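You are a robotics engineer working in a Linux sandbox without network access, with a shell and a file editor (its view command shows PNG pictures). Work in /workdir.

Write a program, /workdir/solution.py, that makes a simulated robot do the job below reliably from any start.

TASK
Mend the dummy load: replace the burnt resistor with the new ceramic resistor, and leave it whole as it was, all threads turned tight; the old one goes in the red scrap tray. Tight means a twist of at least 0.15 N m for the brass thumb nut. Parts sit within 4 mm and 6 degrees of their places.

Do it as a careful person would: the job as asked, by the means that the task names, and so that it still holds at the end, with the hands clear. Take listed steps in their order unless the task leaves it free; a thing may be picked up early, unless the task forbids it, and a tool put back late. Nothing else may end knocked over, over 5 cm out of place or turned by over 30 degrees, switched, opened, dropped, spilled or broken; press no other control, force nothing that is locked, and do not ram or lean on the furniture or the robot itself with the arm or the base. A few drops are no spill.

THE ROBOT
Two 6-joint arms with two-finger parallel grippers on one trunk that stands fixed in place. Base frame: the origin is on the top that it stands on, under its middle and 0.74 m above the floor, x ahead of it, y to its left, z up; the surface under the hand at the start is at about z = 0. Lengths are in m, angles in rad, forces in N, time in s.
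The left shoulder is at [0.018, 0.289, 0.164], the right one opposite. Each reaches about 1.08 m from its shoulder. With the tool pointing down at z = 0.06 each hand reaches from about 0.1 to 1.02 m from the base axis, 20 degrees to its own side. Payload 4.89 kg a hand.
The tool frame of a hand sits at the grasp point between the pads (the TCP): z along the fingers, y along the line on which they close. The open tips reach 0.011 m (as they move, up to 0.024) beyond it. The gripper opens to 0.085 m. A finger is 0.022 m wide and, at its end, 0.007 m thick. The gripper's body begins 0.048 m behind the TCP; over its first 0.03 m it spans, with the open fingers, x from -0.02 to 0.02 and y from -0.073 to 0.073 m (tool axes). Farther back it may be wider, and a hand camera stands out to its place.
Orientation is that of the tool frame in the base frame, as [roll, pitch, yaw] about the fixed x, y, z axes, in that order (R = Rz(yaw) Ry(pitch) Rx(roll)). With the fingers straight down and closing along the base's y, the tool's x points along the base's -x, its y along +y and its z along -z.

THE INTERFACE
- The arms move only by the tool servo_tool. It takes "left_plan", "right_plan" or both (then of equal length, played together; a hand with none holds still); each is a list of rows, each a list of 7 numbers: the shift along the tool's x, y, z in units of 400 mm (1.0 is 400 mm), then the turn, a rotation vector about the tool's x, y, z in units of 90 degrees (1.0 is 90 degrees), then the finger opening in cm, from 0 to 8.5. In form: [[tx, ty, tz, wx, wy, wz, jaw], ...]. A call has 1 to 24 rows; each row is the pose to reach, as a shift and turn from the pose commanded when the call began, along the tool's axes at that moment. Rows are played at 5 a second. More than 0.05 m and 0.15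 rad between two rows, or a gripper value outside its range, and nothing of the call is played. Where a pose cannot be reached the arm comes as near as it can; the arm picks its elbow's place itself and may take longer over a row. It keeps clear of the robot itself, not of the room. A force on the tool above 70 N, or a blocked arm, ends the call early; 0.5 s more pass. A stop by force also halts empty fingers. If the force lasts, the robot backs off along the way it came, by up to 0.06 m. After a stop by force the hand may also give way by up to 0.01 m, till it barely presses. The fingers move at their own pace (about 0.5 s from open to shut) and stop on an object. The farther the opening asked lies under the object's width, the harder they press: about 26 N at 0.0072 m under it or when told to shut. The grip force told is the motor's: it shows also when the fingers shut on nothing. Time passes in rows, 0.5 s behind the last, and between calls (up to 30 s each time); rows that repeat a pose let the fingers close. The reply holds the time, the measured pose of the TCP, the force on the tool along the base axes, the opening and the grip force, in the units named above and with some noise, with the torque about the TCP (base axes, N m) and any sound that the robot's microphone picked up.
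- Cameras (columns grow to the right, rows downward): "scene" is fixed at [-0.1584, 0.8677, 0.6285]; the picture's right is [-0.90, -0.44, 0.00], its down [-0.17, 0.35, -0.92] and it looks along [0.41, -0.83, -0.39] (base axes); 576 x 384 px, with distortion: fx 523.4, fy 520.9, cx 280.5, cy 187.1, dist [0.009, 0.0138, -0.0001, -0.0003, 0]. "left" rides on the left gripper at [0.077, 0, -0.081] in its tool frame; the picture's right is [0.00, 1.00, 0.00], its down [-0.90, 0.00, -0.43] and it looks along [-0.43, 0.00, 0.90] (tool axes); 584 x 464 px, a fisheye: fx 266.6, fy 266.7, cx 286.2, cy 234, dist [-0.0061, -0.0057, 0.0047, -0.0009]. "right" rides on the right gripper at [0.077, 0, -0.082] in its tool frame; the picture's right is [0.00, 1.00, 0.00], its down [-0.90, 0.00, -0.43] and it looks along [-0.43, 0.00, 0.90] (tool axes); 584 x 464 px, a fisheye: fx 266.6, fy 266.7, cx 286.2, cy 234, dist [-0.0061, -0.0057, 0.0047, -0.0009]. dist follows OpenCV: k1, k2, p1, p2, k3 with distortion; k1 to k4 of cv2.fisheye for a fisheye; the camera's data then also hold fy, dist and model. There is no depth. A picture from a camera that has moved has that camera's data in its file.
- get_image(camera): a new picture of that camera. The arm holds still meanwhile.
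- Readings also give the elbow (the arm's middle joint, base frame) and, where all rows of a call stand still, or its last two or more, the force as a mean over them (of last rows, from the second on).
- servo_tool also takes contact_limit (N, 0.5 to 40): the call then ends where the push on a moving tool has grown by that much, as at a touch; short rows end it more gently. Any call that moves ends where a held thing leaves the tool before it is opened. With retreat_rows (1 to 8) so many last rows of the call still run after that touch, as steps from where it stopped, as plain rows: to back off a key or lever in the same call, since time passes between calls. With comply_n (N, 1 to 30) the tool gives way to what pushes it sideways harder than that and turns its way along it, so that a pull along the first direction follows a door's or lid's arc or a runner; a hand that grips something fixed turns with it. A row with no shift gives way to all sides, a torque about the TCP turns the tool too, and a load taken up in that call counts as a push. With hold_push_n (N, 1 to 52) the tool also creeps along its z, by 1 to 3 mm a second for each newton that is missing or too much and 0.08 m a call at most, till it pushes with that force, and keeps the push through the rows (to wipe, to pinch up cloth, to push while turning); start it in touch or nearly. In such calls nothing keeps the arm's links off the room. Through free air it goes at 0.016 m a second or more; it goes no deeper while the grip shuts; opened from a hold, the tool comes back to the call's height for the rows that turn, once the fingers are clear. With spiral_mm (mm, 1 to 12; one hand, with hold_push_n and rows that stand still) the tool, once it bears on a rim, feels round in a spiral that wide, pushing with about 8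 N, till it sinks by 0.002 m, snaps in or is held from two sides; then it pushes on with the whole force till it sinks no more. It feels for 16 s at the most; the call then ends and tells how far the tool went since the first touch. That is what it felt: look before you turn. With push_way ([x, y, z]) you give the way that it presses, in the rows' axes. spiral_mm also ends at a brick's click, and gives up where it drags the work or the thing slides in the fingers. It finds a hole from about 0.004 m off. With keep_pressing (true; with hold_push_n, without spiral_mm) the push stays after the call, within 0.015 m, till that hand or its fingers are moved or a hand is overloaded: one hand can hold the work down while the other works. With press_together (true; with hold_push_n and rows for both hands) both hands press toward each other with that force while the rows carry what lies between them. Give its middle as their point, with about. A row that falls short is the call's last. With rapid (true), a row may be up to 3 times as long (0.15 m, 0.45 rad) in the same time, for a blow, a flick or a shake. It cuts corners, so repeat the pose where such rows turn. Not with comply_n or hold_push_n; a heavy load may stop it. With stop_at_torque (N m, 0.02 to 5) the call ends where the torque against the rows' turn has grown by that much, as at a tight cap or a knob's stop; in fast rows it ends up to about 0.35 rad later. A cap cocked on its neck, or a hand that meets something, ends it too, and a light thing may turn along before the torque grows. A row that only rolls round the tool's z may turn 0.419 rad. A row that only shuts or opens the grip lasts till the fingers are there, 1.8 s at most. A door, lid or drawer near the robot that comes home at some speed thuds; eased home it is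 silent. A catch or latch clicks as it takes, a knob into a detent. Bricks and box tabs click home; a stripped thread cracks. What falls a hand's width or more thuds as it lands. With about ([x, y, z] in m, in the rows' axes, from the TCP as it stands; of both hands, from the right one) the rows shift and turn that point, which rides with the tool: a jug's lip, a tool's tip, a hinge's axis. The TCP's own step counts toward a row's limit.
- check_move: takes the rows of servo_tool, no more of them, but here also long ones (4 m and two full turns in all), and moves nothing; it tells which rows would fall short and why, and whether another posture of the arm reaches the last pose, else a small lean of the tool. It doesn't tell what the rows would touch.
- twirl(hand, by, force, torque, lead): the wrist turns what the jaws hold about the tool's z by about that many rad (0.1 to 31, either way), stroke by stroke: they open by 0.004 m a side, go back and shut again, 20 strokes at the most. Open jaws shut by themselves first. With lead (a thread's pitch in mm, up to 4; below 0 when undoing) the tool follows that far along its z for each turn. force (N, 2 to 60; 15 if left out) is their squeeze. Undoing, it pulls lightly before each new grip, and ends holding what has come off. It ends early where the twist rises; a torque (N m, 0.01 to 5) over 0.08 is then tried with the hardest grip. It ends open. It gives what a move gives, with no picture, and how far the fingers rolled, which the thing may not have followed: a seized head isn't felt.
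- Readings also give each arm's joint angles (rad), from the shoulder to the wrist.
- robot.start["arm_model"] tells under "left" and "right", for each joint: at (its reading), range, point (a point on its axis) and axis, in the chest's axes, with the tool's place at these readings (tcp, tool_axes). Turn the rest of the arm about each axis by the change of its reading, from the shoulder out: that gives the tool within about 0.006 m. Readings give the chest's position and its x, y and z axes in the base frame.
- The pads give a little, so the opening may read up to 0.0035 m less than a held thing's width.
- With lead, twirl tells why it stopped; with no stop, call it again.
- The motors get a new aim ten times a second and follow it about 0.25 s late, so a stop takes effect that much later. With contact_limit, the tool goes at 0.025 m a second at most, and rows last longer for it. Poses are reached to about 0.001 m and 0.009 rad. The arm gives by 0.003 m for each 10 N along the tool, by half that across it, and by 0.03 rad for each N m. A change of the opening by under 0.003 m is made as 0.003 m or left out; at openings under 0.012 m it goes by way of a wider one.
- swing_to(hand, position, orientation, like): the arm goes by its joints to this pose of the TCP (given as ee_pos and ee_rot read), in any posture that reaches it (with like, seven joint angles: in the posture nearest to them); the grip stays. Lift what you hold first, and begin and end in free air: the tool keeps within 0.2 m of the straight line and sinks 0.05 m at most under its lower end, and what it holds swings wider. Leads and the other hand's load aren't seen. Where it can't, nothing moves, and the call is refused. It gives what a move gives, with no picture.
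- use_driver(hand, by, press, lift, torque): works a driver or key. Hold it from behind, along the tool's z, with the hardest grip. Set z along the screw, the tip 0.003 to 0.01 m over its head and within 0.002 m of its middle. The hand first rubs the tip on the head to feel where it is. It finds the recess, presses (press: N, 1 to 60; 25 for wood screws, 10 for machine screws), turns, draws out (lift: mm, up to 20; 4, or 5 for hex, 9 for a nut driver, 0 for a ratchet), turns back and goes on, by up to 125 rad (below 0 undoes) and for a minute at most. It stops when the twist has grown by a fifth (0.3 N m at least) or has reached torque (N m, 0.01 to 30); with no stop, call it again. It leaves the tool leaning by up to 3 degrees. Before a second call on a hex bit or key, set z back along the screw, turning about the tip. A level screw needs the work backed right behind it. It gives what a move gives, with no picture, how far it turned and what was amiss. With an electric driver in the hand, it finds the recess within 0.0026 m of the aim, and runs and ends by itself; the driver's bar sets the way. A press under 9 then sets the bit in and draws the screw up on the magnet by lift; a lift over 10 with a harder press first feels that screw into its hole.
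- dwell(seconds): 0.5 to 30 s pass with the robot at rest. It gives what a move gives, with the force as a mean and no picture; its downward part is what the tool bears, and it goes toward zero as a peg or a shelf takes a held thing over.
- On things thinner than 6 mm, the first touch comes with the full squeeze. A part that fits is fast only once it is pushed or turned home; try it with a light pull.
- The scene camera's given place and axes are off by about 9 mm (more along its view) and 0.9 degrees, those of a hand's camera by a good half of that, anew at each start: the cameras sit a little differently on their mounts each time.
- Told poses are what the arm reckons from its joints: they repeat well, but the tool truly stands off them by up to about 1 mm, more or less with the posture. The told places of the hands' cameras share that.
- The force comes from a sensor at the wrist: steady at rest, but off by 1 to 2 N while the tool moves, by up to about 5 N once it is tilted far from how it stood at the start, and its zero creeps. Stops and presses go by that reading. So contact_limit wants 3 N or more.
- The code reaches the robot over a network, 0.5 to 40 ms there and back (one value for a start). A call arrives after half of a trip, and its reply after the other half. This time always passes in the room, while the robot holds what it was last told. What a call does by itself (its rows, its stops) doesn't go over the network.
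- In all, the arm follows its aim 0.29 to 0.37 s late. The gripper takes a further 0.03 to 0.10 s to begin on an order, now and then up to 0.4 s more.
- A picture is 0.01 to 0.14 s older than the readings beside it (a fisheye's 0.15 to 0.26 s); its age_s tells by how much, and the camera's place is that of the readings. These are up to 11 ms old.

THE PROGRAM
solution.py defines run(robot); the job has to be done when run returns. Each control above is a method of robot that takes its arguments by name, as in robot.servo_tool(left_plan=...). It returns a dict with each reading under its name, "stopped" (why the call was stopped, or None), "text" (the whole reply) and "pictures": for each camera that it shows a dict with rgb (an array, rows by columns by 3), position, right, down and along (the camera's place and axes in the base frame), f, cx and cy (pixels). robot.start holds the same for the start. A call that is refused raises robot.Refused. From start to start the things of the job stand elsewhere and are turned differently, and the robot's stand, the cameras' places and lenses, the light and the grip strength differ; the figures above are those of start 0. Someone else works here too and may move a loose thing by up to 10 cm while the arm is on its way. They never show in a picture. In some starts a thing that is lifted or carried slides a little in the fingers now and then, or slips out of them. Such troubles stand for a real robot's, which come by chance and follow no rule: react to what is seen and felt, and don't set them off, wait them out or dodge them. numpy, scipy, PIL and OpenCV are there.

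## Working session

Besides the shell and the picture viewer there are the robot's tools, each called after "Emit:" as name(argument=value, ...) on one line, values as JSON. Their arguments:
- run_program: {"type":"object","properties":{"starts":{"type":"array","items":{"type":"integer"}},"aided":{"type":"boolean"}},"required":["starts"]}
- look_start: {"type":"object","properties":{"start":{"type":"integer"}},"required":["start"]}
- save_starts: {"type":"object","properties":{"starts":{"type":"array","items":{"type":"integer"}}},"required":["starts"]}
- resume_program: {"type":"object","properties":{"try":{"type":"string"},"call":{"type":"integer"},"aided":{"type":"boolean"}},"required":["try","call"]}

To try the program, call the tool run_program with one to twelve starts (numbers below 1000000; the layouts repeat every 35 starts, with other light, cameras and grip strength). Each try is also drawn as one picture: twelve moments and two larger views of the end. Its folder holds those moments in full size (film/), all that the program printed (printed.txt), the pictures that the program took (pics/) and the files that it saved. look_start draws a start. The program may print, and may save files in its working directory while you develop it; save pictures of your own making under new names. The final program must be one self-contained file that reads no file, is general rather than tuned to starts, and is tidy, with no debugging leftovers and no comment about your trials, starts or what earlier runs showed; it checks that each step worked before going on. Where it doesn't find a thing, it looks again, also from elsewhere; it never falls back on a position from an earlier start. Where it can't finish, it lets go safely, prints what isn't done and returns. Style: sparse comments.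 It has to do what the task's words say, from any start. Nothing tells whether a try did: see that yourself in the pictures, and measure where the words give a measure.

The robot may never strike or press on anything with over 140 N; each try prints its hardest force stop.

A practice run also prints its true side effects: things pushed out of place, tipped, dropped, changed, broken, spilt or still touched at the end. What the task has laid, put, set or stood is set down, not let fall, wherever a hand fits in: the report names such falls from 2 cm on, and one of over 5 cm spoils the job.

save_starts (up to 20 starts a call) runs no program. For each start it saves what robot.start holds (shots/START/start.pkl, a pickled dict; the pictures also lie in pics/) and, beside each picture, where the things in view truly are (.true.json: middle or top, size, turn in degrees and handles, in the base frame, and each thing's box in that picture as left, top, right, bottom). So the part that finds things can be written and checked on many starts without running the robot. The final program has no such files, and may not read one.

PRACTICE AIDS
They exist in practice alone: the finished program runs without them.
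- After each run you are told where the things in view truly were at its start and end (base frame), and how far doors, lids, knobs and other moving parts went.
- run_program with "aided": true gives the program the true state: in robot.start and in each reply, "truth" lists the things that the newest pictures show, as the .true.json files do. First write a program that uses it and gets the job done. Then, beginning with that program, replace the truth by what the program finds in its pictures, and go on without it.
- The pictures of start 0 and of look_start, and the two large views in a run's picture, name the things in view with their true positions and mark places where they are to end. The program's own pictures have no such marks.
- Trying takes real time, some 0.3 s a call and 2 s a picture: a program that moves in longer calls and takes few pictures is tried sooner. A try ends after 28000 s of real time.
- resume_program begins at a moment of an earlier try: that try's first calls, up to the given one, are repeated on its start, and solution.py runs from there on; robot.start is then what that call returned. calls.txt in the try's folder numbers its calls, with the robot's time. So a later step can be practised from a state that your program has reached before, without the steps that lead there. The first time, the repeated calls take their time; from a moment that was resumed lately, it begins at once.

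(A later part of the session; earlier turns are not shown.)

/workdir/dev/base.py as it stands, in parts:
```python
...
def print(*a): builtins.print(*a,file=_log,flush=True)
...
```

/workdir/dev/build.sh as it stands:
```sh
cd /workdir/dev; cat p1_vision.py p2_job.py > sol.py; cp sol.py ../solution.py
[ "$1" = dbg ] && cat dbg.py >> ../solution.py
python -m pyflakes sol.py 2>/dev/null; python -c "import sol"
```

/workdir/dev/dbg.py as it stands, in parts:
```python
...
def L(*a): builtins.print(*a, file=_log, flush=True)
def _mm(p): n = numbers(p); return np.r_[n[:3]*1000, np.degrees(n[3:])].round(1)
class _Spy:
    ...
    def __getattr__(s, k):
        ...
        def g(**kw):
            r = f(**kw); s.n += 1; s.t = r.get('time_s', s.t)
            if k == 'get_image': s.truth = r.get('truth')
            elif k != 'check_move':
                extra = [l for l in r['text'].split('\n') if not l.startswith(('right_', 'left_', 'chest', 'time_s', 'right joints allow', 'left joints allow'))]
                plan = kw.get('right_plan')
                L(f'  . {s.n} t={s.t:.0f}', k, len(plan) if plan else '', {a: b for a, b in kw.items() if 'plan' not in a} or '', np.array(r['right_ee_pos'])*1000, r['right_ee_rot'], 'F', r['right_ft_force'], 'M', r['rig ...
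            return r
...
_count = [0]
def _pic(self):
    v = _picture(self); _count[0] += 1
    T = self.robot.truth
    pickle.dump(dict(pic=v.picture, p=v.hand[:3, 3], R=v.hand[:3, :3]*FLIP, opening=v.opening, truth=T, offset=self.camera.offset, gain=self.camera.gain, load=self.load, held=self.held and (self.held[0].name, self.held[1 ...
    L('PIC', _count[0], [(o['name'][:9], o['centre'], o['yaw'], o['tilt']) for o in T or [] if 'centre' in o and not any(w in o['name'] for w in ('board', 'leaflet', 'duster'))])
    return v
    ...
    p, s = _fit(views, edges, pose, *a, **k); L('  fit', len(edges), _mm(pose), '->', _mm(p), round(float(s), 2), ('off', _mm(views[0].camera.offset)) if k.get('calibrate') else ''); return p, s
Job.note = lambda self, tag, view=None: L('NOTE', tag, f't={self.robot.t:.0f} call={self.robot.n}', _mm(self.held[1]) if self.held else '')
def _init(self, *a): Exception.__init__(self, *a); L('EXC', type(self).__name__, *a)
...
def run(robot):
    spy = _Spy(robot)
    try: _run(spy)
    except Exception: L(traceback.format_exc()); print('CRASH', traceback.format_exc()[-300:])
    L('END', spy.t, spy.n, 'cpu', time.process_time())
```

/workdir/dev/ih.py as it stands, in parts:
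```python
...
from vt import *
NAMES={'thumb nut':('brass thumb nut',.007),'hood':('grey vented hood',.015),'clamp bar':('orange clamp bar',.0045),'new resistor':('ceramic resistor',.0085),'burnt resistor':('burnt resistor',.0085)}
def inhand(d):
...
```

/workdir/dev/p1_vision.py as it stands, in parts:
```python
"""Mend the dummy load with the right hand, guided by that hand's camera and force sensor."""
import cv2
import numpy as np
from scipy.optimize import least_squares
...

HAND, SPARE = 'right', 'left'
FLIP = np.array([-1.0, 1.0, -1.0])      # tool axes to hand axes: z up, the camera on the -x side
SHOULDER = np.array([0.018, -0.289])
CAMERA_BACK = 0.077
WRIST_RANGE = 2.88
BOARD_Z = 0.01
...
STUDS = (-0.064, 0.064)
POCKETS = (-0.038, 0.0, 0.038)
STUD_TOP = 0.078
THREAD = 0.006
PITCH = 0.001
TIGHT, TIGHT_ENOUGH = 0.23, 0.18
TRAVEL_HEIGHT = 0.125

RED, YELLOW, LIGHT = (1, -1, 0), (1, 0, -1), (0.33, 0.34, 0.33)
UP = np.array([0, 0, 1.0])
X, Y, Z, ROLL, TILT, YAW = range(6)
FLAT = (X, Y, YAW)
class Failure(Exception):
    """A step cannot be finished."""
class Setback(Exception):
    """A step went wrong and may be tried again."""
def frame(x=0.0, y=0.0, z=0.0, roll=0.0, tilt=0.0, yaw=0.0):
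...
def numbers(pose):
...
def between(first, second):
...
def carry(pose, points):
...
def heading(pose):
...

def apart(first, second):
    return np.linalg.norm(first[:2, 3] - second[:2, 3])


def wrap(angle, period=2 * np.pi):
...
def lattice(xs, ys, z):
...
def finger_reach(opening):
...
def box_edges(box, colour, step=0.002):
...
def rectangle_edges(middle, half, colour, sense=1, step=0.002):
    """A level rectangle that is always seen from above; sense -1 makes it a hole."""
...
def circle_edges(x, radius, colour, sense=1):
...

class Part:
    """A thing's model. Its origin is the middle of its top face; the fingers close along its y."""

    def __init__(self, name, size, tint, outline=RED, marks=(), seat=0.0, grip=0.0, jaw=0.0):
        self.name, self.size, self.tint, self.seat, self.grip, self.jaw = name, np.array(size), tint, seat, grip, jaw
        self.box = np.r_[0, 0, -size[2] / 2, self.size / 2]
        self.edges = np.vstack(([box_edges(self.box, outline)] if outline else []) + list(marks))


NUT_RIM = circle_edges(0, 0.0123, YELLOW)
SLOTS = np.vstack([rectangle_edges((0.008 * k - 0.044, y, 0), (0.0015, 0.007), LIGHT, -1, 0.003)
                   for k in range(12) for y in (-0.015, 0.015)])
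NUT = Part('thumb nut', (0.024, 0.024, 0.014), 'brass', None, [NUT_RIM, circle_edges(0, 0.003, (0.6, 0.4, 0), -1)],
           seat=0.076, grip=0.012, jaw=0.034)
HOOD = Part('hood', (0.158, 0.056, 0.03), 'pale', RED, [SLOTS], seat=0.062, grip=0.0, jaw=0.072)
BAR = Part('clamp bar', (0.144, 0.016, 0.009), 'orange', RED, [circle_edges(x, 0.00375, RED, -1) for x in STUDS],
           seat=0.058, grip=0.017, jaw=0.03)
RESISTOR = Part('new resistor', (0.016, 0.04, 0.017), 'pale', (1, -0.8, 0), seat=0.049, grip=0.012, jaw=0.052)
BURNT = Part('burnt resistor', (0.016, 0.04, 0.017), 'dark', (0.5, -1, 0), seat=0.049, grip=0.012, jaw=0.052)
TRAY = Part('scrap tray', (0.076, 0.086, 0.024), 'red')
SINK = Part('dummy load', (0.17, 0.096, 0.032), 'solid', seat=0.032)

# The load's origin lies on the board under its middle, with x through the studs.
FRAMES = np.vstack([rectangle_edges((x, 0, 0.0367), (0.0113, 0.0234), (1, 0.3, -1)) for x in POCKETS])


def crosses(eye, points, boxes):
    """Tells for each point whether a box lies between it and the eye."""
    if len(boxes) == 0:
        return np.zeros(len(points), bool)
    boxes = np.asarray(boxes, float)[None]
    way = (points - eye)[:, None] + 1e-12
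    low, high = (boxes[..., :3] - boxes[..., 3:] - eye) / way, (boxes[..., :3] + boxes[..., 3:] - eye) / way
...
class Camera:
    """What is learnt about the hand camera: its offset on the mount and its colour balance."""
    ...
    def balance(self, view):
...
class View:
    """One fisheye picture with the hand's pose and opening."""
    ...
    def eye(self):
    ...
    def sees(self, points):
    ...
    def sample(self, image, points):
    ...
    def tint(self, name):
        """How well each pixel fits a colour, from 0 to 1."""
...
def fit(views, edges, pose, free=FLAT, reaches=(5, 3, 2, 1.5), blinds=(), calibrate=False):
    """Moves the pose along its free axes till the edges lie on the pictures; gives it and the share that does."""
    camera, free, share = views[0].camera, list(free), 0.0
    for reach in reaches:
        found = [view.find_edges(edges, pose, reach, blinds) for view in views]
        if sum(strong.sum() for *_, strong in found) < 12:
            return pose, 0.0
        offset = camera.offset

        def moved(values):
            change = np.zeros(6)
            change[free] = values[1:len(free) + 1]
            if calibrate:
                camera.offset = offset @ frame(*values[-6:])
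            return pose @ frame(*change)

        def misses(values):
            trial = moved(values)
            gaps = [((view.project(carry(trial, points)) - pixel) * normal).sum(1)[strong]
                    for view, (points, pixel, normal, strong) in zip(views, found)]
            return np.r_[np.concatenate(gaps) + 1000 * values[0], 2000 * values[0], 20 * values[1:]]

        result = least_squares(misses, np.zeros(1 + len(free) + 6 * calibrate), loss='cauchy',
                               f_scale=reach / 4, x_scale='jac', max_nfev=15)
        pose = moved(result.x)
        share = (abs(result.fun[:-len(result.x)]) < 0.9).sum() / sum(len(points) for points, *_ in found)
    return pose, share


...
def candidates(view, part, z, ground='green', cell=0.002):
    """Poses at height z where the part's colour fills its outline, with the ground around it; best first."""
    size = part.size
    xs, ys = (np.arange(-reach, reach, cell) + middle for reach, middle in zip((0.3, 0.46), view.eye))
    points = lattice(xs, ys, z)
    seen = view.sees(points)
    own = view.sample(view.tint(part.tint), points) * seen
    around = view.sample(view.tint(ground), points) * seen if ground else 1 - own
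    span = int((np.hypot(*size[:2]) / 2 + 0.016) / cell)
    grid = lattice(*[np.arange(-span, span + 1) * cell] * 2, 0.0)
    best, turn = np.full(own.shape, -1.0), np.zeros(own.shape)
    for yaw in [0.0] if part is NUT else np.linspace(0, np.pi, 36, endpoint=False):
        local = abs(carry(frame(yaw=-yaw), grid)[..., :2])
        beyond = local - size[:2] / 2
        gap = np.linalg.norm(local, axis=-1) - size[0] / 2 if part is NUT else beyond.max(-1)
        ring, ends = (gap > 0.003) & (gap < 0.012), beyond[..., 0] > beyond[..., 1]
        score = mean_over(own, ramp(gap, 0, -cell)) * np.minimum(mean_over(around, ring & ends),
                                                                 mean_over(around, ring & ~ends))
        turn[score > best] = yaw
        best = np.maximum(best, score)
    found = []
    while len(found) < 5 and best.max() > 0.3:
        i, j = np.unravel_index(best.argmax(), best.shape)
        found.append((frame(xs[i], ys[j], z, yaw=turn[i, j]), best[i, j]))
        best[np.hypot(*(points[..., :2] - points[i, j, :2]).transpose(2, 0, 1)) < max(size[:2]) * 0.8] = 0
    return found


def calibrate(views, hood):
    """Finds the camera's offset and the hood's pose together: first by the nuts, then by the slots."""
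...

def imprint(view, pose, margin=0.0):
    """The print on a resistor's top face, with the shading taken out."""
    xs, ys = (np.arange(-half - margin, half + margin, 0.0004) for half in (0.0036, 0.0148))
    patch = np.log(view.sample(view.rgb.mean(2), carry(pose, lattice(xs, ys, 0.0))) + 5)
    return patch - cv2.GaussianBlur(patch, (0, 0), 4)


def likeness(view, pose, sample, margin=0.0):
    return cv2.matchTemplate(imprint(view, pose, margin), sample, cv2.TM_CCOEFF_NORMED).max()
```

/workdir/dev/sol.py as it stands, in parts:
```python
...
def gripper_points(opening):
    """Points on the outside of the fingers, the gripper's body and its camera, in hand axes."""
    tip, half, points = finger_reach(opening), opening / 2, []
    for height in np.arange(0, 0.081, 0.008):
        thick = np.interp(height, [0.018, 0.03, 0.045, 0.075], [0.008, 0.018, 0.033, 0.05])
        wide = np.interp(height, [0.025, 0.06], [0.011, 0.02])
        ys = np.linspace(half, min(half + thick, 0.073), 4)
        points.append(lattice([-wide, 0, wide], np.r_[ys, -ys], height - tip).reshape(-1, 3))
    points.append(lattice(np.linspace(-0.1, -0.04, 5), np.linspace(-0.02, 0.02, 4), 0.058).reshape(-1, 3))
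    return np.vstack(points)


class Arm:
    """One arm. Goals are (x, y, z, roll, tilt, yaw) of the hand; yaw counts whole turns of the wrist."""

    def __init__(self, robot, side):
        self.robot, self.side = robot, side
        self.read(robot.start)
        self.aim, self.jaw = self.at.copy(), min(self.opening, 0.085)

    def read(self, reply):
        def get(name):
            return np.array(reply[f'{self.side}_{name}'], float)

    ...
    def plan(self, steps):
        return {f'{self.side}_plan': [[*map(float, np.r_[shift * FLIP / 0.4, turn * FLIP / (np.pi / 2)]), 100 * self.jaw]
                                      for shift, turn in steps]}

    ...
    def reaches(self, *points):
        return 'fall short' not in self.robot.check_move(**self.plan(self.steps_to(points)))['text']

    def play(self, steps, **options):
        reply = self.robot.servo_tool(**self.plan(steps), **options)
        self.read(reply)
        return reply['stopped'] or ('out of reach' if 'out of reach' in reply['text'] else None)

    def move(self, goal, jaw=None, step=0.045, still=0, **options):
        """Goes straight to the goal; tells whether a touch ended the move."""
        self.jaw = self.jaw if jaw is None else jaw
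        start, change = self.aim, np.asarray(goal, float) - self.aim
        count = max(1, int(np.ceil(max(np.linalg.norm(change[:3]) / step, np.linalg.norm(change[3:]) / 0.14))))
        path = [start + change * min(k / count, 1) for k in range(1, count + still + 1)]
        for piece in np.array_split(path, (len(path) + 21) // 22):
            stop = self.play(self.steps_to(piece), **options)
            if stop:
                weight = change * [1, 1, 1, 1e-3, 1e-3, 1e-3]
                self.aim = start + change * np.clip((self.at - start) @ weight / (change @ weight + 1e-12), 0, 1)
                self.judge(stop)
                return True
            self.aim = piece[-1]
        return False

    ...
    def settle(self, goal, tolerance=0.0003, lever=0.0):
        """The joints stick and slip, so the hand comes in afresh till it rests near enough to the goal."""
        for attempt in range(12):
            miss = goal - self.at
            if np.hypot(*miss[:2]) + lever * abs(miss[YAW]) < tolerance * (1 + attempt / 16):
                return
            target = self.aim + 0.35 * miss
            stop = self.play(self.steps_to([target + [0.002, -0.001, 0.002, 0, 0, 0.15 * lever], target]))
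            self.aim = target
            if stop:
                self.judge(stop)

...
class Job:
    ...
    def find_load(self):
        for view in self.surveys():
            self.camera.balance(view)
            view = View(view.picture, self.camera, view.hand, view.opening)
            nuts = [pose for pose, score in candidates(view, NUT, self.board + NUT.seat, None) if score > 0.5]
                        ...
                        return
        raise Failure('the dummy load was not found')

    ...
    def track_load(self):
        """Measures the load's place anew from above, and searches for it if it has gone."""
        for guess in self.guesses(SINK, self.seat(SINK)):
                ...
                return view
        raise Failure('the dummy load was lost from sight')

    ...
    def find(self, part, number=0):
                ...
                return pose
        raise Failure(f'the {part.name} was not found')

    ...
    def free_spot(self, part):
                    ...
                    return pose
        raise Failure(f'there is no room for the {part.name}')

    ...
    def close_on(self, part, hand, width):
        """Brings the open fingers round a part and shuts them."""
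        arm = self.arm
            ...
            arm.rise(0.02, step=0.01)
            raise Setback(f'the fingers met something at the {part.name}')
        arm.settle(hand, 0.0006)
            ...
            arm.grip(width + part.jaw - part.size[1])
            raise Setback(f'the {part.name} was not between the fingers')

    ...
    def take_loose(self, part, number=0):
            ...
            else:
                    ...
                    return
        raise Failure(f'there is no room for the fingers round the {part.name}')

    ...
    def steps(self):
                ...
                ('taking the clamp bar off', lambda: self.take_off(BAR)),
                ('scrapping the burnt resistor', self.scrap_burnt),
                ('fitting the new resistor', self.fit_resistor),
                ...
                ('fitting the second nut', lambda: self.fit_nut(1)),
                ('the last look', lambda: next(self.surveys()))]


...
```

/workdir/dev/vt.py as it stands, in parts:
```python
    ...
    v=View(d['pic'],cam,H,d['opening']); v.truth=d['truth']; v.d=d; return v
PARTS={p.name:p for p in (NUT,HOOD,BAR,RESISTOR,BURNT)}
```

```bash
cd /workdir/dev && cp p2_job.py old_p2.py && python - <<'E'
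p='p1_vision.py'; s=open(p).read()
def rep(a,b):
    global s
    assert s.count(a)==1,(s.count(a),a)
    s=s.replace(a,b)
a=s.index('class Part:'); b=s.index('# The load\'s origin lies')
s=s[:a]+'''class Part:
    """A thing's model. Its origin is the middle of its top face; the fingers close along its y."""

    def __init__(self, name, size, tint, outline=RED, marks=(), free=(X, Y, Z, YAW),
                 seat=0.0, entry=0.0, grip=0.012, home=(0.0, 0.0)):
        self.name, self.size, self.tint, self.free = name, np.array(size), tint, free
        self.round = YAW not in free
        self.box = np.r_[0, 0, -size[2] / 2, self.size / 2]
        self.edges = np.vstack(([box_edges(self.box, outline)] if outline else []) + list(marks))
        self.seat = seat        # the height of its top in the load
        self.entry = entry      # how far over the seat the studs or the pocket begin to guide it
        self.grip = grip        # the height of the grasp point over its top
        self.home = home        # where it is best put by, in the load's axes


NUT_RIM = circle_edges(0, 0.0123, YELLOW)
SLOTS = np.vstack([rectangle_edges((0.008 * k - 0.044, y, 0), (0.0015, 0.007), LIGHT, -1, 0.003)
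                   for k in range(12) for y in (-0.015, 0.015)])
NUTS = [Part(f'{which} thumb nut', (0.024, 0.024, 0.014), 'brass', None,
             [NUT_RIM, circle_edges(0, 0.003, (0.6, 0.4, 0), -1)], (X, Y, Z), seat=0.076, entry=0.01, home=home)
        for which, home in (('right', (-0.125, 0.105)), ('left', (0.14, 0.105)))]
NUT = NUTS[0]
HOOD = Part('hood', (0.158, 0.056, 0.03), 'pale', RED, [SLOTS] + [circle_edges(x, 0.004, LIGHT, -1) for x in STUDS],
            range(6), seat=0.062, entry=0.018, grip=0.0, home=(0.01, 0.108))
BAR = Part('clamp bar', (0.144, 0.016, 0.009), 'orange', RED, [circle_edges(x, 0.00375, RED, -1) for x in STUDS],
           (X, Y, Z, TILT, YAW), seat=0.058, entry=0.029, grip=0.017, home=(0.0, -0.095))
RESISTOR = Part('new resistor', (0.016, 0.04, 0.017), 'pale', (1, -0.6, 0), seat=0.049, entry=0.005, home=(-0.15, 0))
BURNT = Part('burnt resistor', (0.016, 0.04, 0.017), 'dark', (0.5, -1, 0), seat=0.049, entry=0.005, home=(-0.15, 0))
TRAY = Part('scrap tray', (0.076, 0.086, 0.024), 'red')
SINK = Part('dummy load', (0.17, 0.096, 0.032), 'solid', seat=0.032)

'''+s[b:]
rep("[0.0] if part is NUT else","[0.0] if part.round else")
rep("size[0] / 2 if part is NUT else","size[0] / 2 if part.round else")
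rep('''def imprint(view, pose, margin=0.0):
    """The print on a resistor's top face, with the shading taken out."""
    xs, ys = (np.arange(-half - margin, half + margin, 0.0004) for half in (0.0036, 0.0148))
''','''def imprint(view, pose, margin=(0, 0)):
    """The print on a resistor's top face, with the shading taken out."""
    xs, ys = (np.arange(-half, half + 1) * 0.0004 for half in np.add((9, 37), margin))
''')
rep("def likeness(view, pose, sample, margin=0.0):","def likeness(view, pose, sample, margin):")
rep('''def apart(first, second):''','''def lean(pose):
    return np.arccos(min(pose[2, 2], 1))


def level(pose, z=None):
    return frame(*pose[:2, 3], pose[2, 3] if z is None else z, yaw=heading(pose))


def turned_near(pose, yaw, period=np.pi):
    """The same place, turned by whole periods to the heading nearest to yaw."""
    return pose @ frame(yaw=yaw + wrap(heading(pose) - yaw, period) - heading(pose))


def apart(first, second):''')
rep("TRAVEL_HEIGHT = 0.125\n","TRAVEL_HEIGHT = 0.125\nSPARE_OPENING = 0.012\n")
rep("STUD_TOP = 0.078\n","STUD_TOP = 0.078\nTRAY_FLOOR = 0.004\n")
rep("HAND, SPARE = 'right', 'left'","HAND, IDLE_HAND = 'right', 'left'")
s+='''

def match(views, part, guess):
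    """The best fit of a part near the guess, whose height is uncertain."""
    best = guess, 0.0
    for dz in (0, -0.01, 0.01, -0.02, 0.02):
        for dx in (0, -0.008, 0.008, -0.016, 0.016) if part is HOOD else (0,):
            result = fit(views, part.edges, guess @ frame(dx, 0, dz), part.free, (8, 5, 3, 2, 1.5))
            best = max(best, result, key=lambda item: item[1])
        if best[1] > 0.7:
            break
    return best
'''
open(p,'w').write(s)
E
cat > p2_job.py <<'E'


def gripper_points(opening):
    """Points on the outside of the fingers, the gripper's body and its camera, in hand axes."""
    tip, half, points = finger_reach(opening), opening / 2, []
    for height in np.arange(0, 0.081, 0.008):
        thick = np.interp(height, [0.018, 0.03, 0.045, 0.075], [0.008, 0.018, 0.033, 0.05])
        wide = np.interp(height, [0.025, 0.06], [0.011, 0.02])
        ys = np.linspace(half, min(half + thick, 0.073), 4)
        points.append(lattice([-wide, 0, wide], np.r_[ys, -ys], height - tip).reshape(-1, 3))
    points.append(lattice(np.linspace(-0.1, -0.04, 5), np.linspace(-0.02, 0.02, 4), 0.058).reshape(-1, 3))
    return np.vstack(points)


def wrist_middle(point):
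    return np.arctan2(*(np.asarray(point[:2]) - SHOULDER)[::-1])


def hand_goal(pose):
    goal, middle = numbers(pose), wrist_middle(pose[:2, 3])
    goal[YAW] = middle + wrap(goal[YAW] - middle)
    return goal


def raised(goal, height):
    return np.asarray(goal) + [0, 0, height, 0, 0, 0]


class Arm:
    """One arm. Goals are (x, y, z, roll, tilt, yaw) of the hand; yaw counts whole turns of the wrist."""

    def __init__(self, robot, side):
        self.robot, self.side = robot, side
        self.read(robot.start)
        self.aim, self.jaw = self.at.copy(), min(self.opening, 0.085)

    def read(self, reply):
        def get(name):
            return np.array(reply[f'{self.side}_{name}'], float)

        self.pose = frame(*get('ee_pos'), *get('ee_rot')) @ np.diag([*FLIP, 1])
        self.force, self.twist, self.opening = get('ft_force'), float(get('moment')[2]), float(get('opening'))
        joints = get('joint angles') * (1 if self.side == 'right' else -1)
        self.at, self.wrist = numbers(self.pose), joints[6]
        self.at[YAW] = joints[0] - joints[6] + wrap(self.at[YAW] - joints[0] + joints[6])

    def plan(self, steps):
        rows = [np.r_[shift * FLIP / 0.4, turn * FLIP / (np.pi / 2), 100 * self.jaw].tolist() for shift, turn in steps]
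        return {f'{self.side}_plan': rows}

    def steps_to(self, goals):
        shifts = [between(frame(*self.aim), frame(*goal)) for goal in goals]
        return [(shift[:3, 3], Rotation.from_matrix(shift[:3, :3]).as_rotvec()) for shift in shifts]

    def reaches(self, *goals):
        if any(abs(goal[YAW] - wrist_middle(goal)) > WRIST_RANGE for goal in goals):
            return False
        goals = [np.r_[goal[:YAW], self.aim[YAW]] for goal in goals]
        return 'fall short' not in self.robot.check_move(**self.plan(self.steps_to(goals)))['text']

    def play(self, steps, **options):
        """Tells whether the rows ended at the force or torque asked for; any other stop is a setback."""
        reply = self.robot.servo_tool(**self.plan(steps), **options)
        self.read(reply)
        stop = reply['stopped'] or ('out of reach' if 'out of reach' in reply['text'] else '')
        if stop and 'asked' not in stop:
            self.aim = self.at.copy()
            raise Setback(stop)
        return bool(stop)

    def move(self, goal, jaw=None, step=0.045, still=0, **options):
        """Goes straight to the goal; tells whether a touch ended the move."""
        self.jaw = self.jaw if jaw is None else min(jaw, 0.085)
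        start, change = self.aim, np.asarray(goal, float) - self.aim
        count = max(1, int(np.ceil(max(np.linalg.norm(change[:3]) / step, np.linalg.norm(change[3:]) / 0.14))))
        path = [start + change * min(k / count, 1) for k in range(1, count + still + 1)]
        for piece in np.array_split(path, (len(path) + 19) // 20):
            if self.play(self.steps_to(piece), **options):
                weight = change * [1, 1, 1, 1e-3, 1e-3, 1e-3]
                self.aim = start + change * np.clip((self.at - start) @ weight / (change @ weight + 1e-12), 0, 1)
                return True
            self.aim = piece[-1]
        return False

    def rise(self, height, **options):
        return self.move(raised(self.aim, height), **options)

    def settle(self, goal, tolerance, lever=0.0):
        """The joints stick and slip, so the hand comes in afresh till it rests near enough to the goal."""
        for attempt in range(12):
            miss = goal - self.at
            if np.hypot(*miss[:2]) + lever * abs(miss[YAW]) < tolerance * (1 + attempt / 16):
                return
            target = self.aim + 0.35 * miss
            self.play(self.steps_to([target + [0.002, -0.001, 0.002, 0, 0, 0.15 * lever], target]))
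            self.aim = target

    def spin(self, angle, lead=0.0, pace=0.41, **options):
        """Rolls the hand about its own axis, rising by lead for each turn to the left; tells of a torque stop."""
        count = int(np.ceil(abs(angle) / pace)) or 1
        angles = angle * np.arange(1, count + 1) / count
        stopped = self.play([(UP * a * lead / (2 * np.pi), UP * a) for a in angles], **options)
        self.aim = self.at.copy() if stopped else numbers(frame(*self.aim) @ frame(z=angle * lead / (2 * np.pi), yaw=angle))
        self.aim[YAW] = self.at[YAW] + wrap(self.aim[YAW] - self.at[YAW])
        return stopped

    def grip(self, jaw):
        self.move(self.aim, jaw, still=1)
        return self.opening

    def wait(self, seconds=0.5):
        self.read(self.robot.dwell(seconds=seconds))


class Job:
    def __init__(self, robot):
        self.robot, self.arm, self.camera = robot, Arm(robot, HAND), Camera()
        self.board = BOARD_Z
        self.load = self.bench = None       # the load's pose now, and as first seen
        self.places = {SINK: 0.0, HOOD: 0.0, BAR: 0.0, **dict(zip(NUTS, STUDS))}
        self.fitted = {HOOD, BAR, BURNT, *NUTS}
        self.lying = {}                     # the last known poses of loose things
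        self.turns = dict.fromkeys(NUTS, 0.0)
        self.held = self.inside = None      # the part in the fingers and its pose there
        self.spot = None                    # where to put it by; None while it has not been lifted
        self.aside = 0.0                    # where the camera sees the middle between the pads
        self.label = self.own_label = None

    # Moving and looking

    def travel(self, goal, jaw=None):
        arm, height, step = self.arm, self.board + TRAVEL_HEIGHT, 0.025 if self.held else 0.045
        if arm.aim[Z] < height - 0.01:
            arm.rise(height - arm.aim[Z], step=0.025)
        goal = raised(goal, max(height - goal[Z], 0))
        arm.move(goal, jaw, step)
        if (abs(arm.aim - arm.at) > [0.0015, 0.0015, 0.002, 0.015, 0.015, 0.015]).any():
            arm.aim = arm.at.copy()
            arm.move(goal)

    def picture(self):
        self.arm.wait()
        picture = self.robot.get_image(camera=HAND)['pictures'][HAND]
        return View(picture, self.camera, self.arm.pose, self.arm.opening)

    def look_down(self, pose, back=0.0, turns=(0, -2.5, -1.2)):
        """A picture with the camera straight over the pose, or so far back from it."""
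        for turn in turns:
            camera = frame(*pose[:2, 3], self.board + TRAVEL_HEIGHT, yaw=heading(self.load) + turn)
            goal = hand_goal(camera @ frame(CAMERA_BACK - back))
            if self.arm.reaches(goal):
                self.travel(goal)
                return self.picture()
        return None

    def surveys(self):
        x, y = (0.33, 0.08) if self.bench is None else self.bench[:2, 3]
        for dx, dy, z, yaw in ((0.04, 0, 0.29, 0), (0.02, -0.2, 0.27, 0), (0.02, 0.2, 0.27, 0),
                               (-0.04, 0, 0.27, 1.5), (0.08, 0, 0.35, 0)):
            goal = np.array([x + dx, y + dy, self.board + z, 0, 0, yaw])
            if self.arm.reaches(goal):
                self.travel(goal)
                yield self.picture()

    def seat(self, part):
        return self.load @ frame(self.places[part], 0, part.seat)

    def old_resistors(self):
        return [self.load @ frame(x, 0, RESISTOR.seat) for x in POCKETS if x != self.places.get(BURNT)]

    def on_load(self, pose):
        return (abs(between(self.load, pose)[:2, 3]) < [0.104, 0.05]).all()

    def on_bench(self, pose):
        x, y = between(self.bench, pose)[:2, 3]
        return abs(x) < 0.45 and -0.15 < y < 0.24

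    def clearance(self, hand, opening, part):
        """The least gap between the gripper and the known things around the part."""
        points = carry(hand, gripper_points(opening))
        boxes = [SINK.box + [0, 0, SINK.seat, 0, 0, 0], (0, 0, 0.02, 0.104, 0.013, 0.012)]
        boxes += [(x, 0, 0.055, 0.003, 0.003, 0.023) for x in STUDS]
        things = [(self.load, box) for box in boxes] + [(pose, RESISTOR.box) for pose in self.old_resistors()]
        things += [(self.seat(other), other.box) for other in self.fitted if other in self.places]
        things += [(pose, other.box) for other, pose in self.lying.items() if other is not part]
        gaps = [(abs(carry(np.linalg.inv(pose), points) - box[:3]) - box[3:]).max(1).min() for pose, box in things]
        behind_board = carry(np.linalg.inv(self.bench), points) @ [0, 1, 0.5] + 0.158
        return min(*gaps, behind_board.min())

    # Finding things

    def find_load(self):
        for view in self.surveys():
            self.camera.balance(view)
            view = View(view.picture, self.camera, view.hand, view.opening)
            nuts = [pose for pose, score in candidates(view, NUT, self.board + NUT.seat, None) if score > 0.5]
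            for hood, _ in candidates(view, HOOD, self.board + HOOD.seat, None):
                if all(any(apart(nut, hood @ frame(x)) < 0.015 for nut in nuts) for x in STUDS):
                    if self.calibrate_on(turned_near(hood, wrist_middle(hood[:2, 3]) + 0.5)):
                        return
        raise Setback('the dummy load was not found')

    def calibrate_on(self, hood):
        views = []
        for turn, ahead, height, tilt in ((-1, 0.05, 0.095, 0.35), (-1, 0.06, 0.065, 0), (-1, 0, 0.065, -0.45),
                                          (1, 0.06, 0.065, 0), (0, 0, 0.065, 0), (0, 0.07, 0.065, 0)):
            self.travel(hand_goal(hood @ frame(yaw=turn * np.pi / 2) @ frame(ahead, 0, height, tilt=tilt)))
            views.append(self.picture())
        hood, share = calibrate(views, hood)
        if share < 0.7:
            self.camera.offset = np.eye(4)
            return False
        self.load = self.bench = hood @ frame(z=-HOOD.seat)
        self.board = self.load[2, 3]
        return True

    def measure_load(self, view, guess):
        shifts = [0, -0.008, 0.008] if HOOD in self.fitted else [0]
        fits = []
        for shift in shifts:
            if HOOD in self.fitted:
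                hood, share = fit([view], HOOD.edges, guess @ frame(shift, 0, HOOD.seat))
                fits.append((hood @ frame(z=-HOOD.seat), share / 0.55))
            else:
                blinds = [RESISTOR.box + [x, 0, RESISTOR.seat, 0, 0, 0] for x in POCKETS]
                blinds += [BAR.box + [0, 0, BAR.seat, 0, 0, 0]] * (BAR in self.fitted)
                load, share = fit([view], FRAMES, guess, reaches=(8, 5, 3, 2, 1.5), blinds=blinds)
                fits.append((load, share / 0.65))
        return max(fits, key=lambda item: item[1])

    def track_load(self, turn=0.0):
        """Measures the load's place anew from above, and searches for it if it has gone."""
        for guess in self.guesses(SINK, self.seat(SINK)):
            guess = turned_near(level(guess, self.board), heading(self.load))
            view = self.look_down(guess, turns=(turn, 0))
            load, quality = self.measure_load(view, guess) if view else (None, 0)
            if quality >= 1:
                self.load = load
                return view
        raise Setback('the dummy load was lost from sight')

    def sightings(self, view, part):
        """Rough poses of what looks like the part, on the bench or on the load."""
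        known = [pose for other, pose in self.lying.items() if other is not part and other.tint == part.tint]
        known += [self.seat(nut) for nut in NUTS if nut in self.fitted and part.round]
        known += self.old_resistors() * (part is RESISTOR)
        for rest in (0,) if part in (SINK, TRAY) else (0, SINK.seat + 0.01, HOOD.seat):
            ground = None if rest else 'red' if part is BURNT and self.places.get(TRAY) else 'green'
            for pose, _ in candidates(view, part, self.board + rest + part.size[2], ground)[:3]:
                if self.on_bench(pose) and all(apart(pose, other) > 0.014 for other in known):
                    if part is SINK or self.on_load(pose) == (rest > 0):
                        yield pose

    def guesses(self, part, last):
        if last is not None:
            yield last
        for view in self.surveys():
            yield from self.sightings(view, part)

    def inspect(self, part, guess):
        """The pose of the part if it lies at or near the guess, measured from two places; else None."""
        above = self.look_down(guess)
        if above is None:
            return None
        starts = [guess]
        for rough in self.sightings(above, part):
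            if apart(rough, guess) < 0.12:
                starts.append(rough)
            if len(starts) > 3:
                break
        pictured, views = guess, None
        for start in starts:
            if apart(start, pictured) > 0.025:
                above, pictured, views = self.look_down(start), start, None
            views = views or [view for view in (above, self.look_down(pictured, 0.06)) if view]
            turns = (0, np.pi / 2) if part is TRAY else (0,)
            pose, share = max((match(views, part, start @ frame(yaw=turn)) for turn in turns), key=lambda item: item[1])
            if share > 0.55:
                if abs(pose[2, 3] - self.board - part.size[2]) < 0.004 and lean(pose) < 0.05:
                    pose = level(pose, self.board + part.size[2])
                return fit(views[:1], part.edges, pose, (X, Y) if part.round else FLAT, (3, 2, 1.5))[0]
        return None

    def find(self, part):
        last = self.lying.get(part)
        for guess in self.guesses(part, last):
            pose = self.inspect(part, guess)
            if pose is not None:
                self.lying[part] = pose if last is None else turned_near(pose, heading(last))
                return self.lying[part]
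        raise Setback(f'the {part.name} was not found')

    def find_on_stud(self, nut):
        """Where the nut's top is, if it is on its stud."""
        guess = self.seat(nut) @ frame(z=max(self.turns[nut], 0) * PITCH)
        view = self.look_down(guess)
        for pose, _ in candidates(view, nut, guess[2, 3], None):
            if apart(pose, guess) < 0.008:
                pose, share = fit([view], NUT_RIM, pose, (X, Y), (8, 5, 3, 2))
                if share > 0.6:
                    return pose[:3, 3].copy()
        self.track_load()
        raise Setback(f'the {nut.name} is not on its stud')

    def find_stud(self, nut):
        guess = self.load @ frame(self.places[nut], 0, STUD_TOP)
        view = self.look_down(guess)
        self.note('stud')
        return guess

    def free_spot(self, part):
        """A pose on bare board, with room for the part and the hand."""
        view, cell, jaw = next(self.surveys()), 0.004, part.size[1] + SPARE_OPENING
        for other in {RESISTOR, TRAY} - self.fitted - {self.held, part}:
            for pose, score in candidates(view, other, self.board + other.size[2])[:1]:
                if score > 0.5 and self.on_bench(pose) and not self.on_load(pose):
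                    self.lying.setdefault(other, pose)
        grid = lattice(np.arange(-0.32, 0.32, cell), np.arange(-0.2, 0.2, cell), 0.0)
        points = carry(self.bench, grid)
        bare = (view.sample(cv2.GaussianBlur(view.tint('board'), (0, 0), 1.5), points) > 0.5) & view.sees(points)
        room = cv2.distanceTransform(np.pad(bare, 1).astype(np.uint8), cv2.DIST_L2, 5)[1:-1, 1:-1] * cell
        room = cv2.erode(room, np.ones((int(part.size[0] / cell) | 1, int(part.size[1] / cell) | 1), np.uint8))
        cost = np.linalg.norm(grid[..., :2] - part.home, axis=-1) + 8 * np.maximum(0.024 - room, 0)
        refused = []
        for index in np.argsort(cost, axis=None)[:6000]:
            i, j = np.unravel_index(index, cost.shape)
            pose = self.bench @ frame(*grid[i, j, :2], part.size[2])
            hand = pose @ frame(z=part.grip)
            if room[i, j] > 0.005 and all(apart(pose, other) > 0.03 for other in refused):
                if self.clearance(hand, jaw, part) > 0.006:
                    if self.arm.reaches(hand_goal(hand @ frame(CAMERA_BACK, 0, 0.1)), hand_goal(hand)):
                        return pose
                    refused.append(pose)
        raise Setback(f'there is no room for the {part.name}')

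    # Taking and putting

    def close_on(self, part, hand, width):
        """Brings the open fingers round a part and shuts them."""
        arm = self.arm
        self.travel(hand, width + SPARE_OPENING)
        if arm.move(hand, step=0.005, contact_limit=5):
            if arm.at[Z] - hand[Z] > 0.003:
                raise Setback(f'the fingers met something at the {part.name}')
            hand = raised(arm.aim, 0.002)
            arm.move(hand)
        arm.settle(hand, 0.0006)
        self.shut_on(part, width)

    def shut_on(self, part, width):
        if abs(self.arm.grip(0.0) - width) > 0.003:
            self.arm.grip(width + SPARE_OPENING)
            raise Setback(f'the {part.name} was not between the fingers')

    def grasp_for(self, part, pose):
        """The hand's pose in the part's axes that leaves the most suitable room, and the width to be held."""
        if part.round:
            options = [frame(z=part.grip, yaw=heading(self.load) - heading(pose) - k * np.pi / 6) for k in range(7)]
        else:
            options = [frame(z=part.grip, yaw=yaw) for yaw in (0, np.pi)]
            options.sort(key=lambda option: abs(wrap(heading(pose @ option) - heading(self.load) + 0.6)))
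        if part in (RESISTOR, BURNT):
            options += [frame(0, y, part.grip, yaw=yaw) for y in (0, -0.009, 0.009) for yaw in (np.pi / 2, -np.pi / 2)]
        for margin in (0.004, 0.001, -0.002):
            for option in options:
                width = part.size[Y if part.round or abs(option[0, 0]) > 0.5 else X]
                if self.clearance(pose @ option, width + SPARE_OPENING, part) > margin:
                    if self.arm.reaches(hand_goal(pose @ option)):
                        return option, width
        raise Setback(f'there is no room for the fingers round the {part.name}')

    def pick_up(self, part, pose, spot, grasp=None):
        option, width = grasp or self.grasp_for(part, pose)
        self.close_on(part, hand_goal(pose @ option @ frame(y=-self.aside)), width)
        self.hold(part, pose)
        if part is RESISTOR and width == part.size[Y]:
            self.read_label()
        top = self.board + STUD_TOP + part.size[2] + 0.002
        height = min(top - pose[2, 3], part.entry + 0.004) if self.on_load(pose) else 0.006
        if self.arm.rise(max(height, 0.006), step=0.005, contact_limit=5):
            raise Setback(f'the {part.name} does not come free')
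        self.spot = spot

    def hold(self, part, pose):
        inside = numbers(between(self.arm.pose, pose))
        yaw = 0.0 if part.round else np.round(inside[YAW] / np.pi * 2) * np.pi / 2
        self.held, self.inside, self.spot = part, frame(inside[X], self.aside, inside[Z], yaw=yaw), None
        self.fitted.discard(part)
        self.lying[part] = pose

    def read_label(self):
        """Takes the held resistor to be turned so that its print reads like that of the others."""
        view = self.picture()
        self.inside = max((self.inside @ frame(yaw=yaw) for yaw in (0, np.pi)),
                          key=lambda inside: likeness(view, view.hand @ inside, self.label, (5, 6)))
        self.own_label = imprint(view, view.hand @ self.inside)

    def measure_held(self):
        """Measures the part's pose in the fingers, where it may have slid."""
        part, view = self.held, self.picture()
        if self.arm.opening < part.size[Y] - 0.004:
            raise Setback(f'the {part.name} left the fingers')
        starts = [view.hand @ self.inside @ frame(z=-slide) for slide in np.arange(-0.002, 0.011, 0.0005)]
        if part is RESISTOR:
            fits = [(start, likeness(view, start, self.own_label, (0, 5))) for start in starts]
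        else:
            free = [axis for axis in part.free if axis not in (ROLL, TILT)]
            fits = [fit([view], part.edges, start, free, (4, 3, 2, 1.5)) for start in starts[4::8]]
        pose, share = max(fits, key=lambda item: item[1])
        self.note(f'held {share:.2f}', between(view.hand, pose))
        if share < 0.55:
            raise Setback(f'the {part.name} has shifted in the fingers')
        self.inside = between(view.hand, pose)
        if part is not RESISTOR:
            self.aside = self.inside[1, 3]

    def note(self, tag, pose=None):
        pass

    def goal_for(self, pose):
        return hand_goal(pose @ np.linalg.inv(self.inside))

    def height_over(self, pose):
        return (self.arm.pose @ self.inside)[2, 3] - pose[2, 3]

    def release(self, pose, spare=SPARE_OPENING):
        self.lying[self.held] = pose
        self.held = None
        self.arm.grip(self.arm.opening + spare)

    def set_down(self, pose, spare=SPARE_OPENING):
        """Lowers the held part by touch onto a flat place and lets go."""
        arm, part, goal = self.arm, self.held, self.goal_for(pose)
        self.travel(goal)
        if not arm.move(raised(goal, 0.012), step=0.005, contact_limit=4):
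            arm.move(raised(goal, -0.014), step=0.0015, contact_limit=4)
        if arm.opening < 0.005:
            raise Setback(f'the {part.name} left the fingers')
        if abs(self.height_over(pose)) > 0.012:
            raise Setback(f'the {part.name} met something on the way down')
        self.release(pose, spare)

    def insert(self, pose):
        """Lowers the held part by touch into its place on the load and lets go."""
        arm, part = self.arm, self.held
        self.travel(self.goal_for(pose))
        self.measure_held()
        for shift in ((0, 0), (0, 0), (1, 0), (-1, 0), (0, 1), (0, -1), (0, 0)):
            start = self.goal_for(pose) + np.r_[0.0007 * np.array(shift), part.entry + 0.003, 0, 0, 0]
            if arm.aim[Z] < start[Z] - 0.001:
                arm.move(start, step=0.004)
            if not arm.move(start, step=0.004, contact_limit=4):
                arm.settle(start, *((0.00045, STUDS[1]) if part in (HOOD, BAR) else (0.0003,)))
                if not arm.rise(-part.entry - 0.009, step=0.001, contact_limit=4):
                    raise Setback(f'the {part.name} found nothing to rest on')
            self.note(f'down {shift} {self.height_over(pose) * 1000:.1f} F {arm.force}')
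            if self.height_over(pose) > 0.002:
                self.measure_held()
            if self.height_over(pose) < 0.45 * part.entry:
                return self.release(pose)
            if self.height_over(pose) > part.entry + 0.006:
                break
        raise Setback(f'the {part.name} does not go into its place')

    def check_seated(self, part):
        seat = self.seat(part)
        view = self.look_down(seat)
        pose, share = fit([view], part.edges, seat, part.free if part is HOOD else FLAT)
        self.note(f'seated {share:.2f}', between(seat, pose))
        if share < 0.5 or (abs(numbers(between(seat, pose))) > [0.0025, 0.0025, 0.0025, 0.04, 0.03, 0.08]).any():
            raise Setback(f'the {part.name} does not sit in its place')
        del self.lying[part]
        self.fitted.add(part)

    def recover(self):
        """Gets the hand empty and clear after a setback."""
        arm = self.arm
        arm.wait()
        if self.held and arm.opening > 0.005 and self.spot is not None:
            if arm.at[Z] < self.board + TRAVEL_HEIGHT - 0.02:
                arm.rise(0.02, step=0.005, contact_limit=8)
            spot, self.spot = self.spot, None
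            try:
                self.set_down(spot)
            except Setback:
                if arm.opening > 0.005:
                    self.set_down(self.free_spot(self.held))
        self.held = None
        if arm.jaw == 0:
            arm.grip(arm.opening + SPARE_OPENING)
        self.travel(np.r_[arm.aim[:3], 0, 0, arm.aim[YAW]])

    # Threads

    def grip_nut(self, nut, top, sense):
        """Takes the nut with the wrist at the end of its range from which it can turn in that sense."""
        self.close_on(nut, np.r_[top + UP * nut.grip, 0, 0, wrist_middle(top) - sense * (WRIST_RANGE - 0.1)], nut.size[Y])

    def wind_back(self, nut, top, sense):
        arm = self.arm
        arm.grip(nut.size[Y] + SPARE_OPENING)
        arm.aim = arm.at.copy() if (abs(arm.aim - arm.at)[ROLL:] > 0.012).any() else arm.aim
        arm.spin(arm.wrist - sense * WRIST_RANGE)
        top[Z] = self.board + nut.seat + np.clip(self.turns[nut] * PITCH, 0, THREAD + 0.0005)
        hand = np.r_[top + UP * nut.grip, 0, 0, arm.aim[YAW]]
        arm.move(hand)
        arm.settle(hand, 0.0006)
        self.shut_on(nut, nut.size[Y])

    def turn_nut(self, nut, angle, **options):
        before = self.arm.at[YAW]
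        stopped = self.arm.spin(angle, PITCH, **options)
        self.turns[nut] += (self.arm.at[YAW] - before) / (2 * np.pi)
        return stopped

    def comes_free(self):
        arm = self.arm
        arm.wait()
        bearing, start = arm.force[Z], arm.aim
        arm.rise(0.002, step=0.002, still=3, contact_limit=5)
        if arm.force[Z] - bearing > -3:
            return True
        arm.move(start, step=0.002)
        return False

    def unscrew(self, nut):
        arm, spot = self.arm, self.free_spot(nut)
        top = self.find_on_stud(nut)
        self.grip_nut(nut, top, 1)
        while self.turns[nut] < 12:
            self.turn_nut(nut, arm.wrist + WRIST_RANGE)
            if self.turns[nut] > THREAD / PITCH + 0.3 and self.comes_free():
                self.hold(nut, arm.pose @ frame(z=-nut.grip))
                if not arm.rise(nut.entry + 0.002, step=0.002, contact_limit=5):
                    self.turns[nut], self.spot = THREAD / PITCH, spot
                    return self.set_down(spot)
                self.held = None
                self.fitted.add(nut)
                del self.lying[nut]
            self.wind_back(nut, top, 1)
        raise Failure(f'the {nut.name} does not come off')

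    def steady_twist(self):
        readings = []
        for _ in range(3):
            self.arm.wait()
            readings.append(self.arm.twist)
        return np.mean(readings)

    def tighten(self, nut):
        arm = self.arm
        top = self.find_on_stud(nut)
        self.grip_nut(nut, top, -1)
        arm.rise(-0.0008)
        while self.turns[nut] > -5:
            if self.turn_nut(nut, arm.wrist - WRIST_RANGE, stop_at_torque=0.07) and self.nip_up(nut, top):
                return
            self.wind_back(nut, top, -1)
        raise Failure(f'the {nut.name} does not get tight')

    def nip_up(self, nut, top):
        """Turns on in small steps till the twist is enough; tells whether it got there."""
        arm = self.arm
        arm.grip(nut.size[Y] + SPARE_OPENING)
        arm.aim = arm.at.copy()
        if arm.wrist > WRIST_RANGE - 1.8:
            arm.spin(arm.wrist - WRIST_RANGE + 2)
        hand = np.r_[top[:2], arm.at[Z], 0, 0, arm.aim[YAW]]
        arm.move(hand)
        arm.settle(hand, 0.0005)
        slack, twist = self.steady_twist(), 0.0
        self.shut_on(nut, nut.size[Y])
        for step in range(12):
            self.turn_nut(nut, -np.clip((TIGHT - twist) * 0.7, 0.06, 0.15), pace=0.05)
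            twist = arm.twist - slack
            if twist > TIGHT_ENOUGH:
                twist = self.steady_twist() - slack
            self.note(f'twist {self.turns[nut]:.2f} {twist:.3f} {slack:.3f}')
            if twist > TIGHT or step > 7 and twist > TIGHT_ENOUGH:
                arm.grip(nut.size[Y] + SPARE_OPENING)
                return True
        return False

    # The steps

    def make_room(self):
        idle = Arm(self.robot, IDLE_HAND)
        for x, y, z, yaw in ((0.42, idle.aim[Y], 0.4, 0), (0.4, 0.53, 0.5, 0.6), (0.22, 0.62, 0.62, 1.3),
                             (0.06, 0.63, 0.66, 2.0)):
            idle.move((x, y, z, 0, 0, yaw))

    def rests_on_board(self, part, pose):
        return pose[2, 3] < self.board + part.size[2] + 0.001 and not self.on_load(pose)

    def take_off(self, part):
        if part in self.fitted and part.round:
            return self.unscrew(part)
        if part in self.fitted:
            spot = self.free_spot(part)
            pose, _ = fit([self.track_load()], part.edges, self.seat(part), reaches=(4, 3, 2, 1.5))
        else:
            pose = self.find(part)
            if self.rests_on_board(part, pose):
                return
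            spot = self.free_spot(part)
        self.pick_up(part, pose, spot)
        self.set_down(spot)

    def find_burnt(self):
        view = self.track_load()
        patch = lattice([-0.005, 0.005], np.linspace(-0.012, 0.012, 7), 0.0)
        lights = [np.median(view.sample(view.smooth[..., 1], carry(self.load @ frame(x, 0, BURNT.seat), patch)))
                  for x in POCKETS]
        if min(lights) > 0.7 * np.median(lights):
            raise Setback('no resistor looks burnt')
        self.places[BURNT] = self.places[RESISTOR] = POCKETS[int(np.argmin(lights))]
        self.label = max((imprint(view, pose) for pose in self.old_resistors()), key=np.std)

    def in_tray(self):
        tray = self.find(TRAY)
        view = self.look_down(tray)
        floor = self.board + TRAY_FLOOR + BURNT.size[2]
        return any((abs(between(tray, pose)[:2, 3]) < TRAY.size[:2] / 2 - 0.005).all()
                   for pose, _ in candidates(view, BURNT, floor, 'red'))

    def scrap_burnt(self):
        if BURNT not in self.fitted and self.in_tray():
            del self.lying[BURNT]
            return
        spot = self.free_spot(BURNT)
        self.find(TRAY)
        self.track_load()
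        try:
            self.pick_up(BURNT, self.seat(BURNT), spot, (frame(z=BURNT.grip), BURNT.size[Y]))
        except Setback:
            if BURNT in self.fitted or self.held:
                raise
            self.pick_up(BURNT, self.find(BURNT), spot)
        tray = turned_near(self.lying[TRAY], heading(self.load), np.pi / 2)
        self.set_down(level(tray, self.board + TRAY_FLOOR + BURNT.size[2]), 0.007)
        if not self.in_tray():
            raise Setback('the burnt resistor is not in the tray')
        del self.lying[BURNT]

    def fetch(self, part):
        """Picks a loose part up the way it has to be held to go in, putting it straight first if need be."""
        for _ in range(2):
            pose = self.find(part)
            grasp = self.grasp_for(part, pose)
            if grasp[1] == part.size[Y] and self.rests_on_board(part, pose):
                return self.pick_up(part, pose, pose, grasp)
            spot = self.free_spot(part)
            self.pick_up(part, pose, spot, grasp)
            self.set_down(spot)
        raise Setback(f'the {part.name} lies awkwardly')

    def put_on(self, part):
        if part is RESISTOR:
            self.fetch(part)
            self.track_load(-np.pi * (self.inside[0, 0] < 0))
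        else:
            self.track_load()
            self.fetch(part)
        self.insert(self.seat(part))
        self.check_seated(part)

    def start_nut(self, nut):
        self.fetch(nut)
        self.insert(self.find_stud(nut) @ frame(z=nut.seat + THREAD - STUD_TOP))
        self.turns[nut] = THREAD / PITCH
        self.find_on_stud(nut)
        del self.lying[nut]
        self.fitted.add(nut)

    def last_look(self):
        next(self.surveys())

    def steps(self):
        steps = [('making room for the working arm', self.make_room), ('finding the dummy load', self.find_load)]
        steps += [(f'taking the {part.name} off', partial(self.take_off, part)) for part in (*NUTS, HOOD, BAR)]
        steps += [('finding the burnt resistor', self.find_burnt), ('scrapping the burnt resistor', self.scrap_burnt)]
        steps += [(f'fitting the {part.name}', partial(self.put_on, part)) for part in (RESISTOR, BAR, HOOD)]
        for nut in NUTS:
            steps += [(f'putting the {nut.name} on', partial(self.start_nut, nut)),
                      (f'tightening the {nut.name}', partial(self.tighten, nut))]
        return steps + [('the last look', self.last_look)]

    def persist(self, step, attempts=5):
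        for _ in range(attempts):
            try:
                return step()
            except Setback as trouble:
                print(f'Trying again: {trouble}.')
                self.recover()
        raise Failure('it went wrong time after time')


def run(robot):
    job = Job(robot)
    for name, step in job.steps():
        job.note('STEP ' + name)
        job.persist(step)
E
python - <<'E'
p='p1_vision.py'; s=open(p).read()
s=s.replace('import cv2\n','from functools import partial\n\nimport cv2\n',1); open(p,'w').write(s)
p='dbg.py'; s=open(p).read()
s=s.replace("held=self.held and (self.held[0].name, self.held[1])","held=self.held and (self.held.name, self.inside)")
s=s.replace("Job.note = lambda self, tag, view=None: L('NOTE', tag, f't={self.robot.t:.0f} call={self.robot.n}', _mm(self.held[1]) if self.held else '')","Job.note = lambda self, tag, pose=None: L('NOTE', tag, f't={self.robot.t:.0f} call={self.robot.n} pic={_count[0]}', _mm(pose) if pose is not None else '')")
s=s.replace("print('CRASH', traceback.format_exc()[-300:])","print('CRASH', traceback.format_exc()[-120:])")
open(p,'w').write(s)
p='vt.py'; s=open(p).read()
s=s.replace("(NUT,HOOD,BAR,RESISTOR,BURNT)","(*NUTS,HOOD,BAR,RESISTOR,BURNT,TRAY)"); open(p,'w').write(s)
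p='ih.py'; s=open(p).read()
s=s.replace("NAMES={'thumb nut':('brass thumb nut',.007),","NAMES={'left thumb nut':('brass thumb nut',.007),'right thumb nut':('brass thumb nut',.007),"); open(p,'w').write(s)
E
cd ..; sh dev/build.sh dbg
```

```text
(no output)
```

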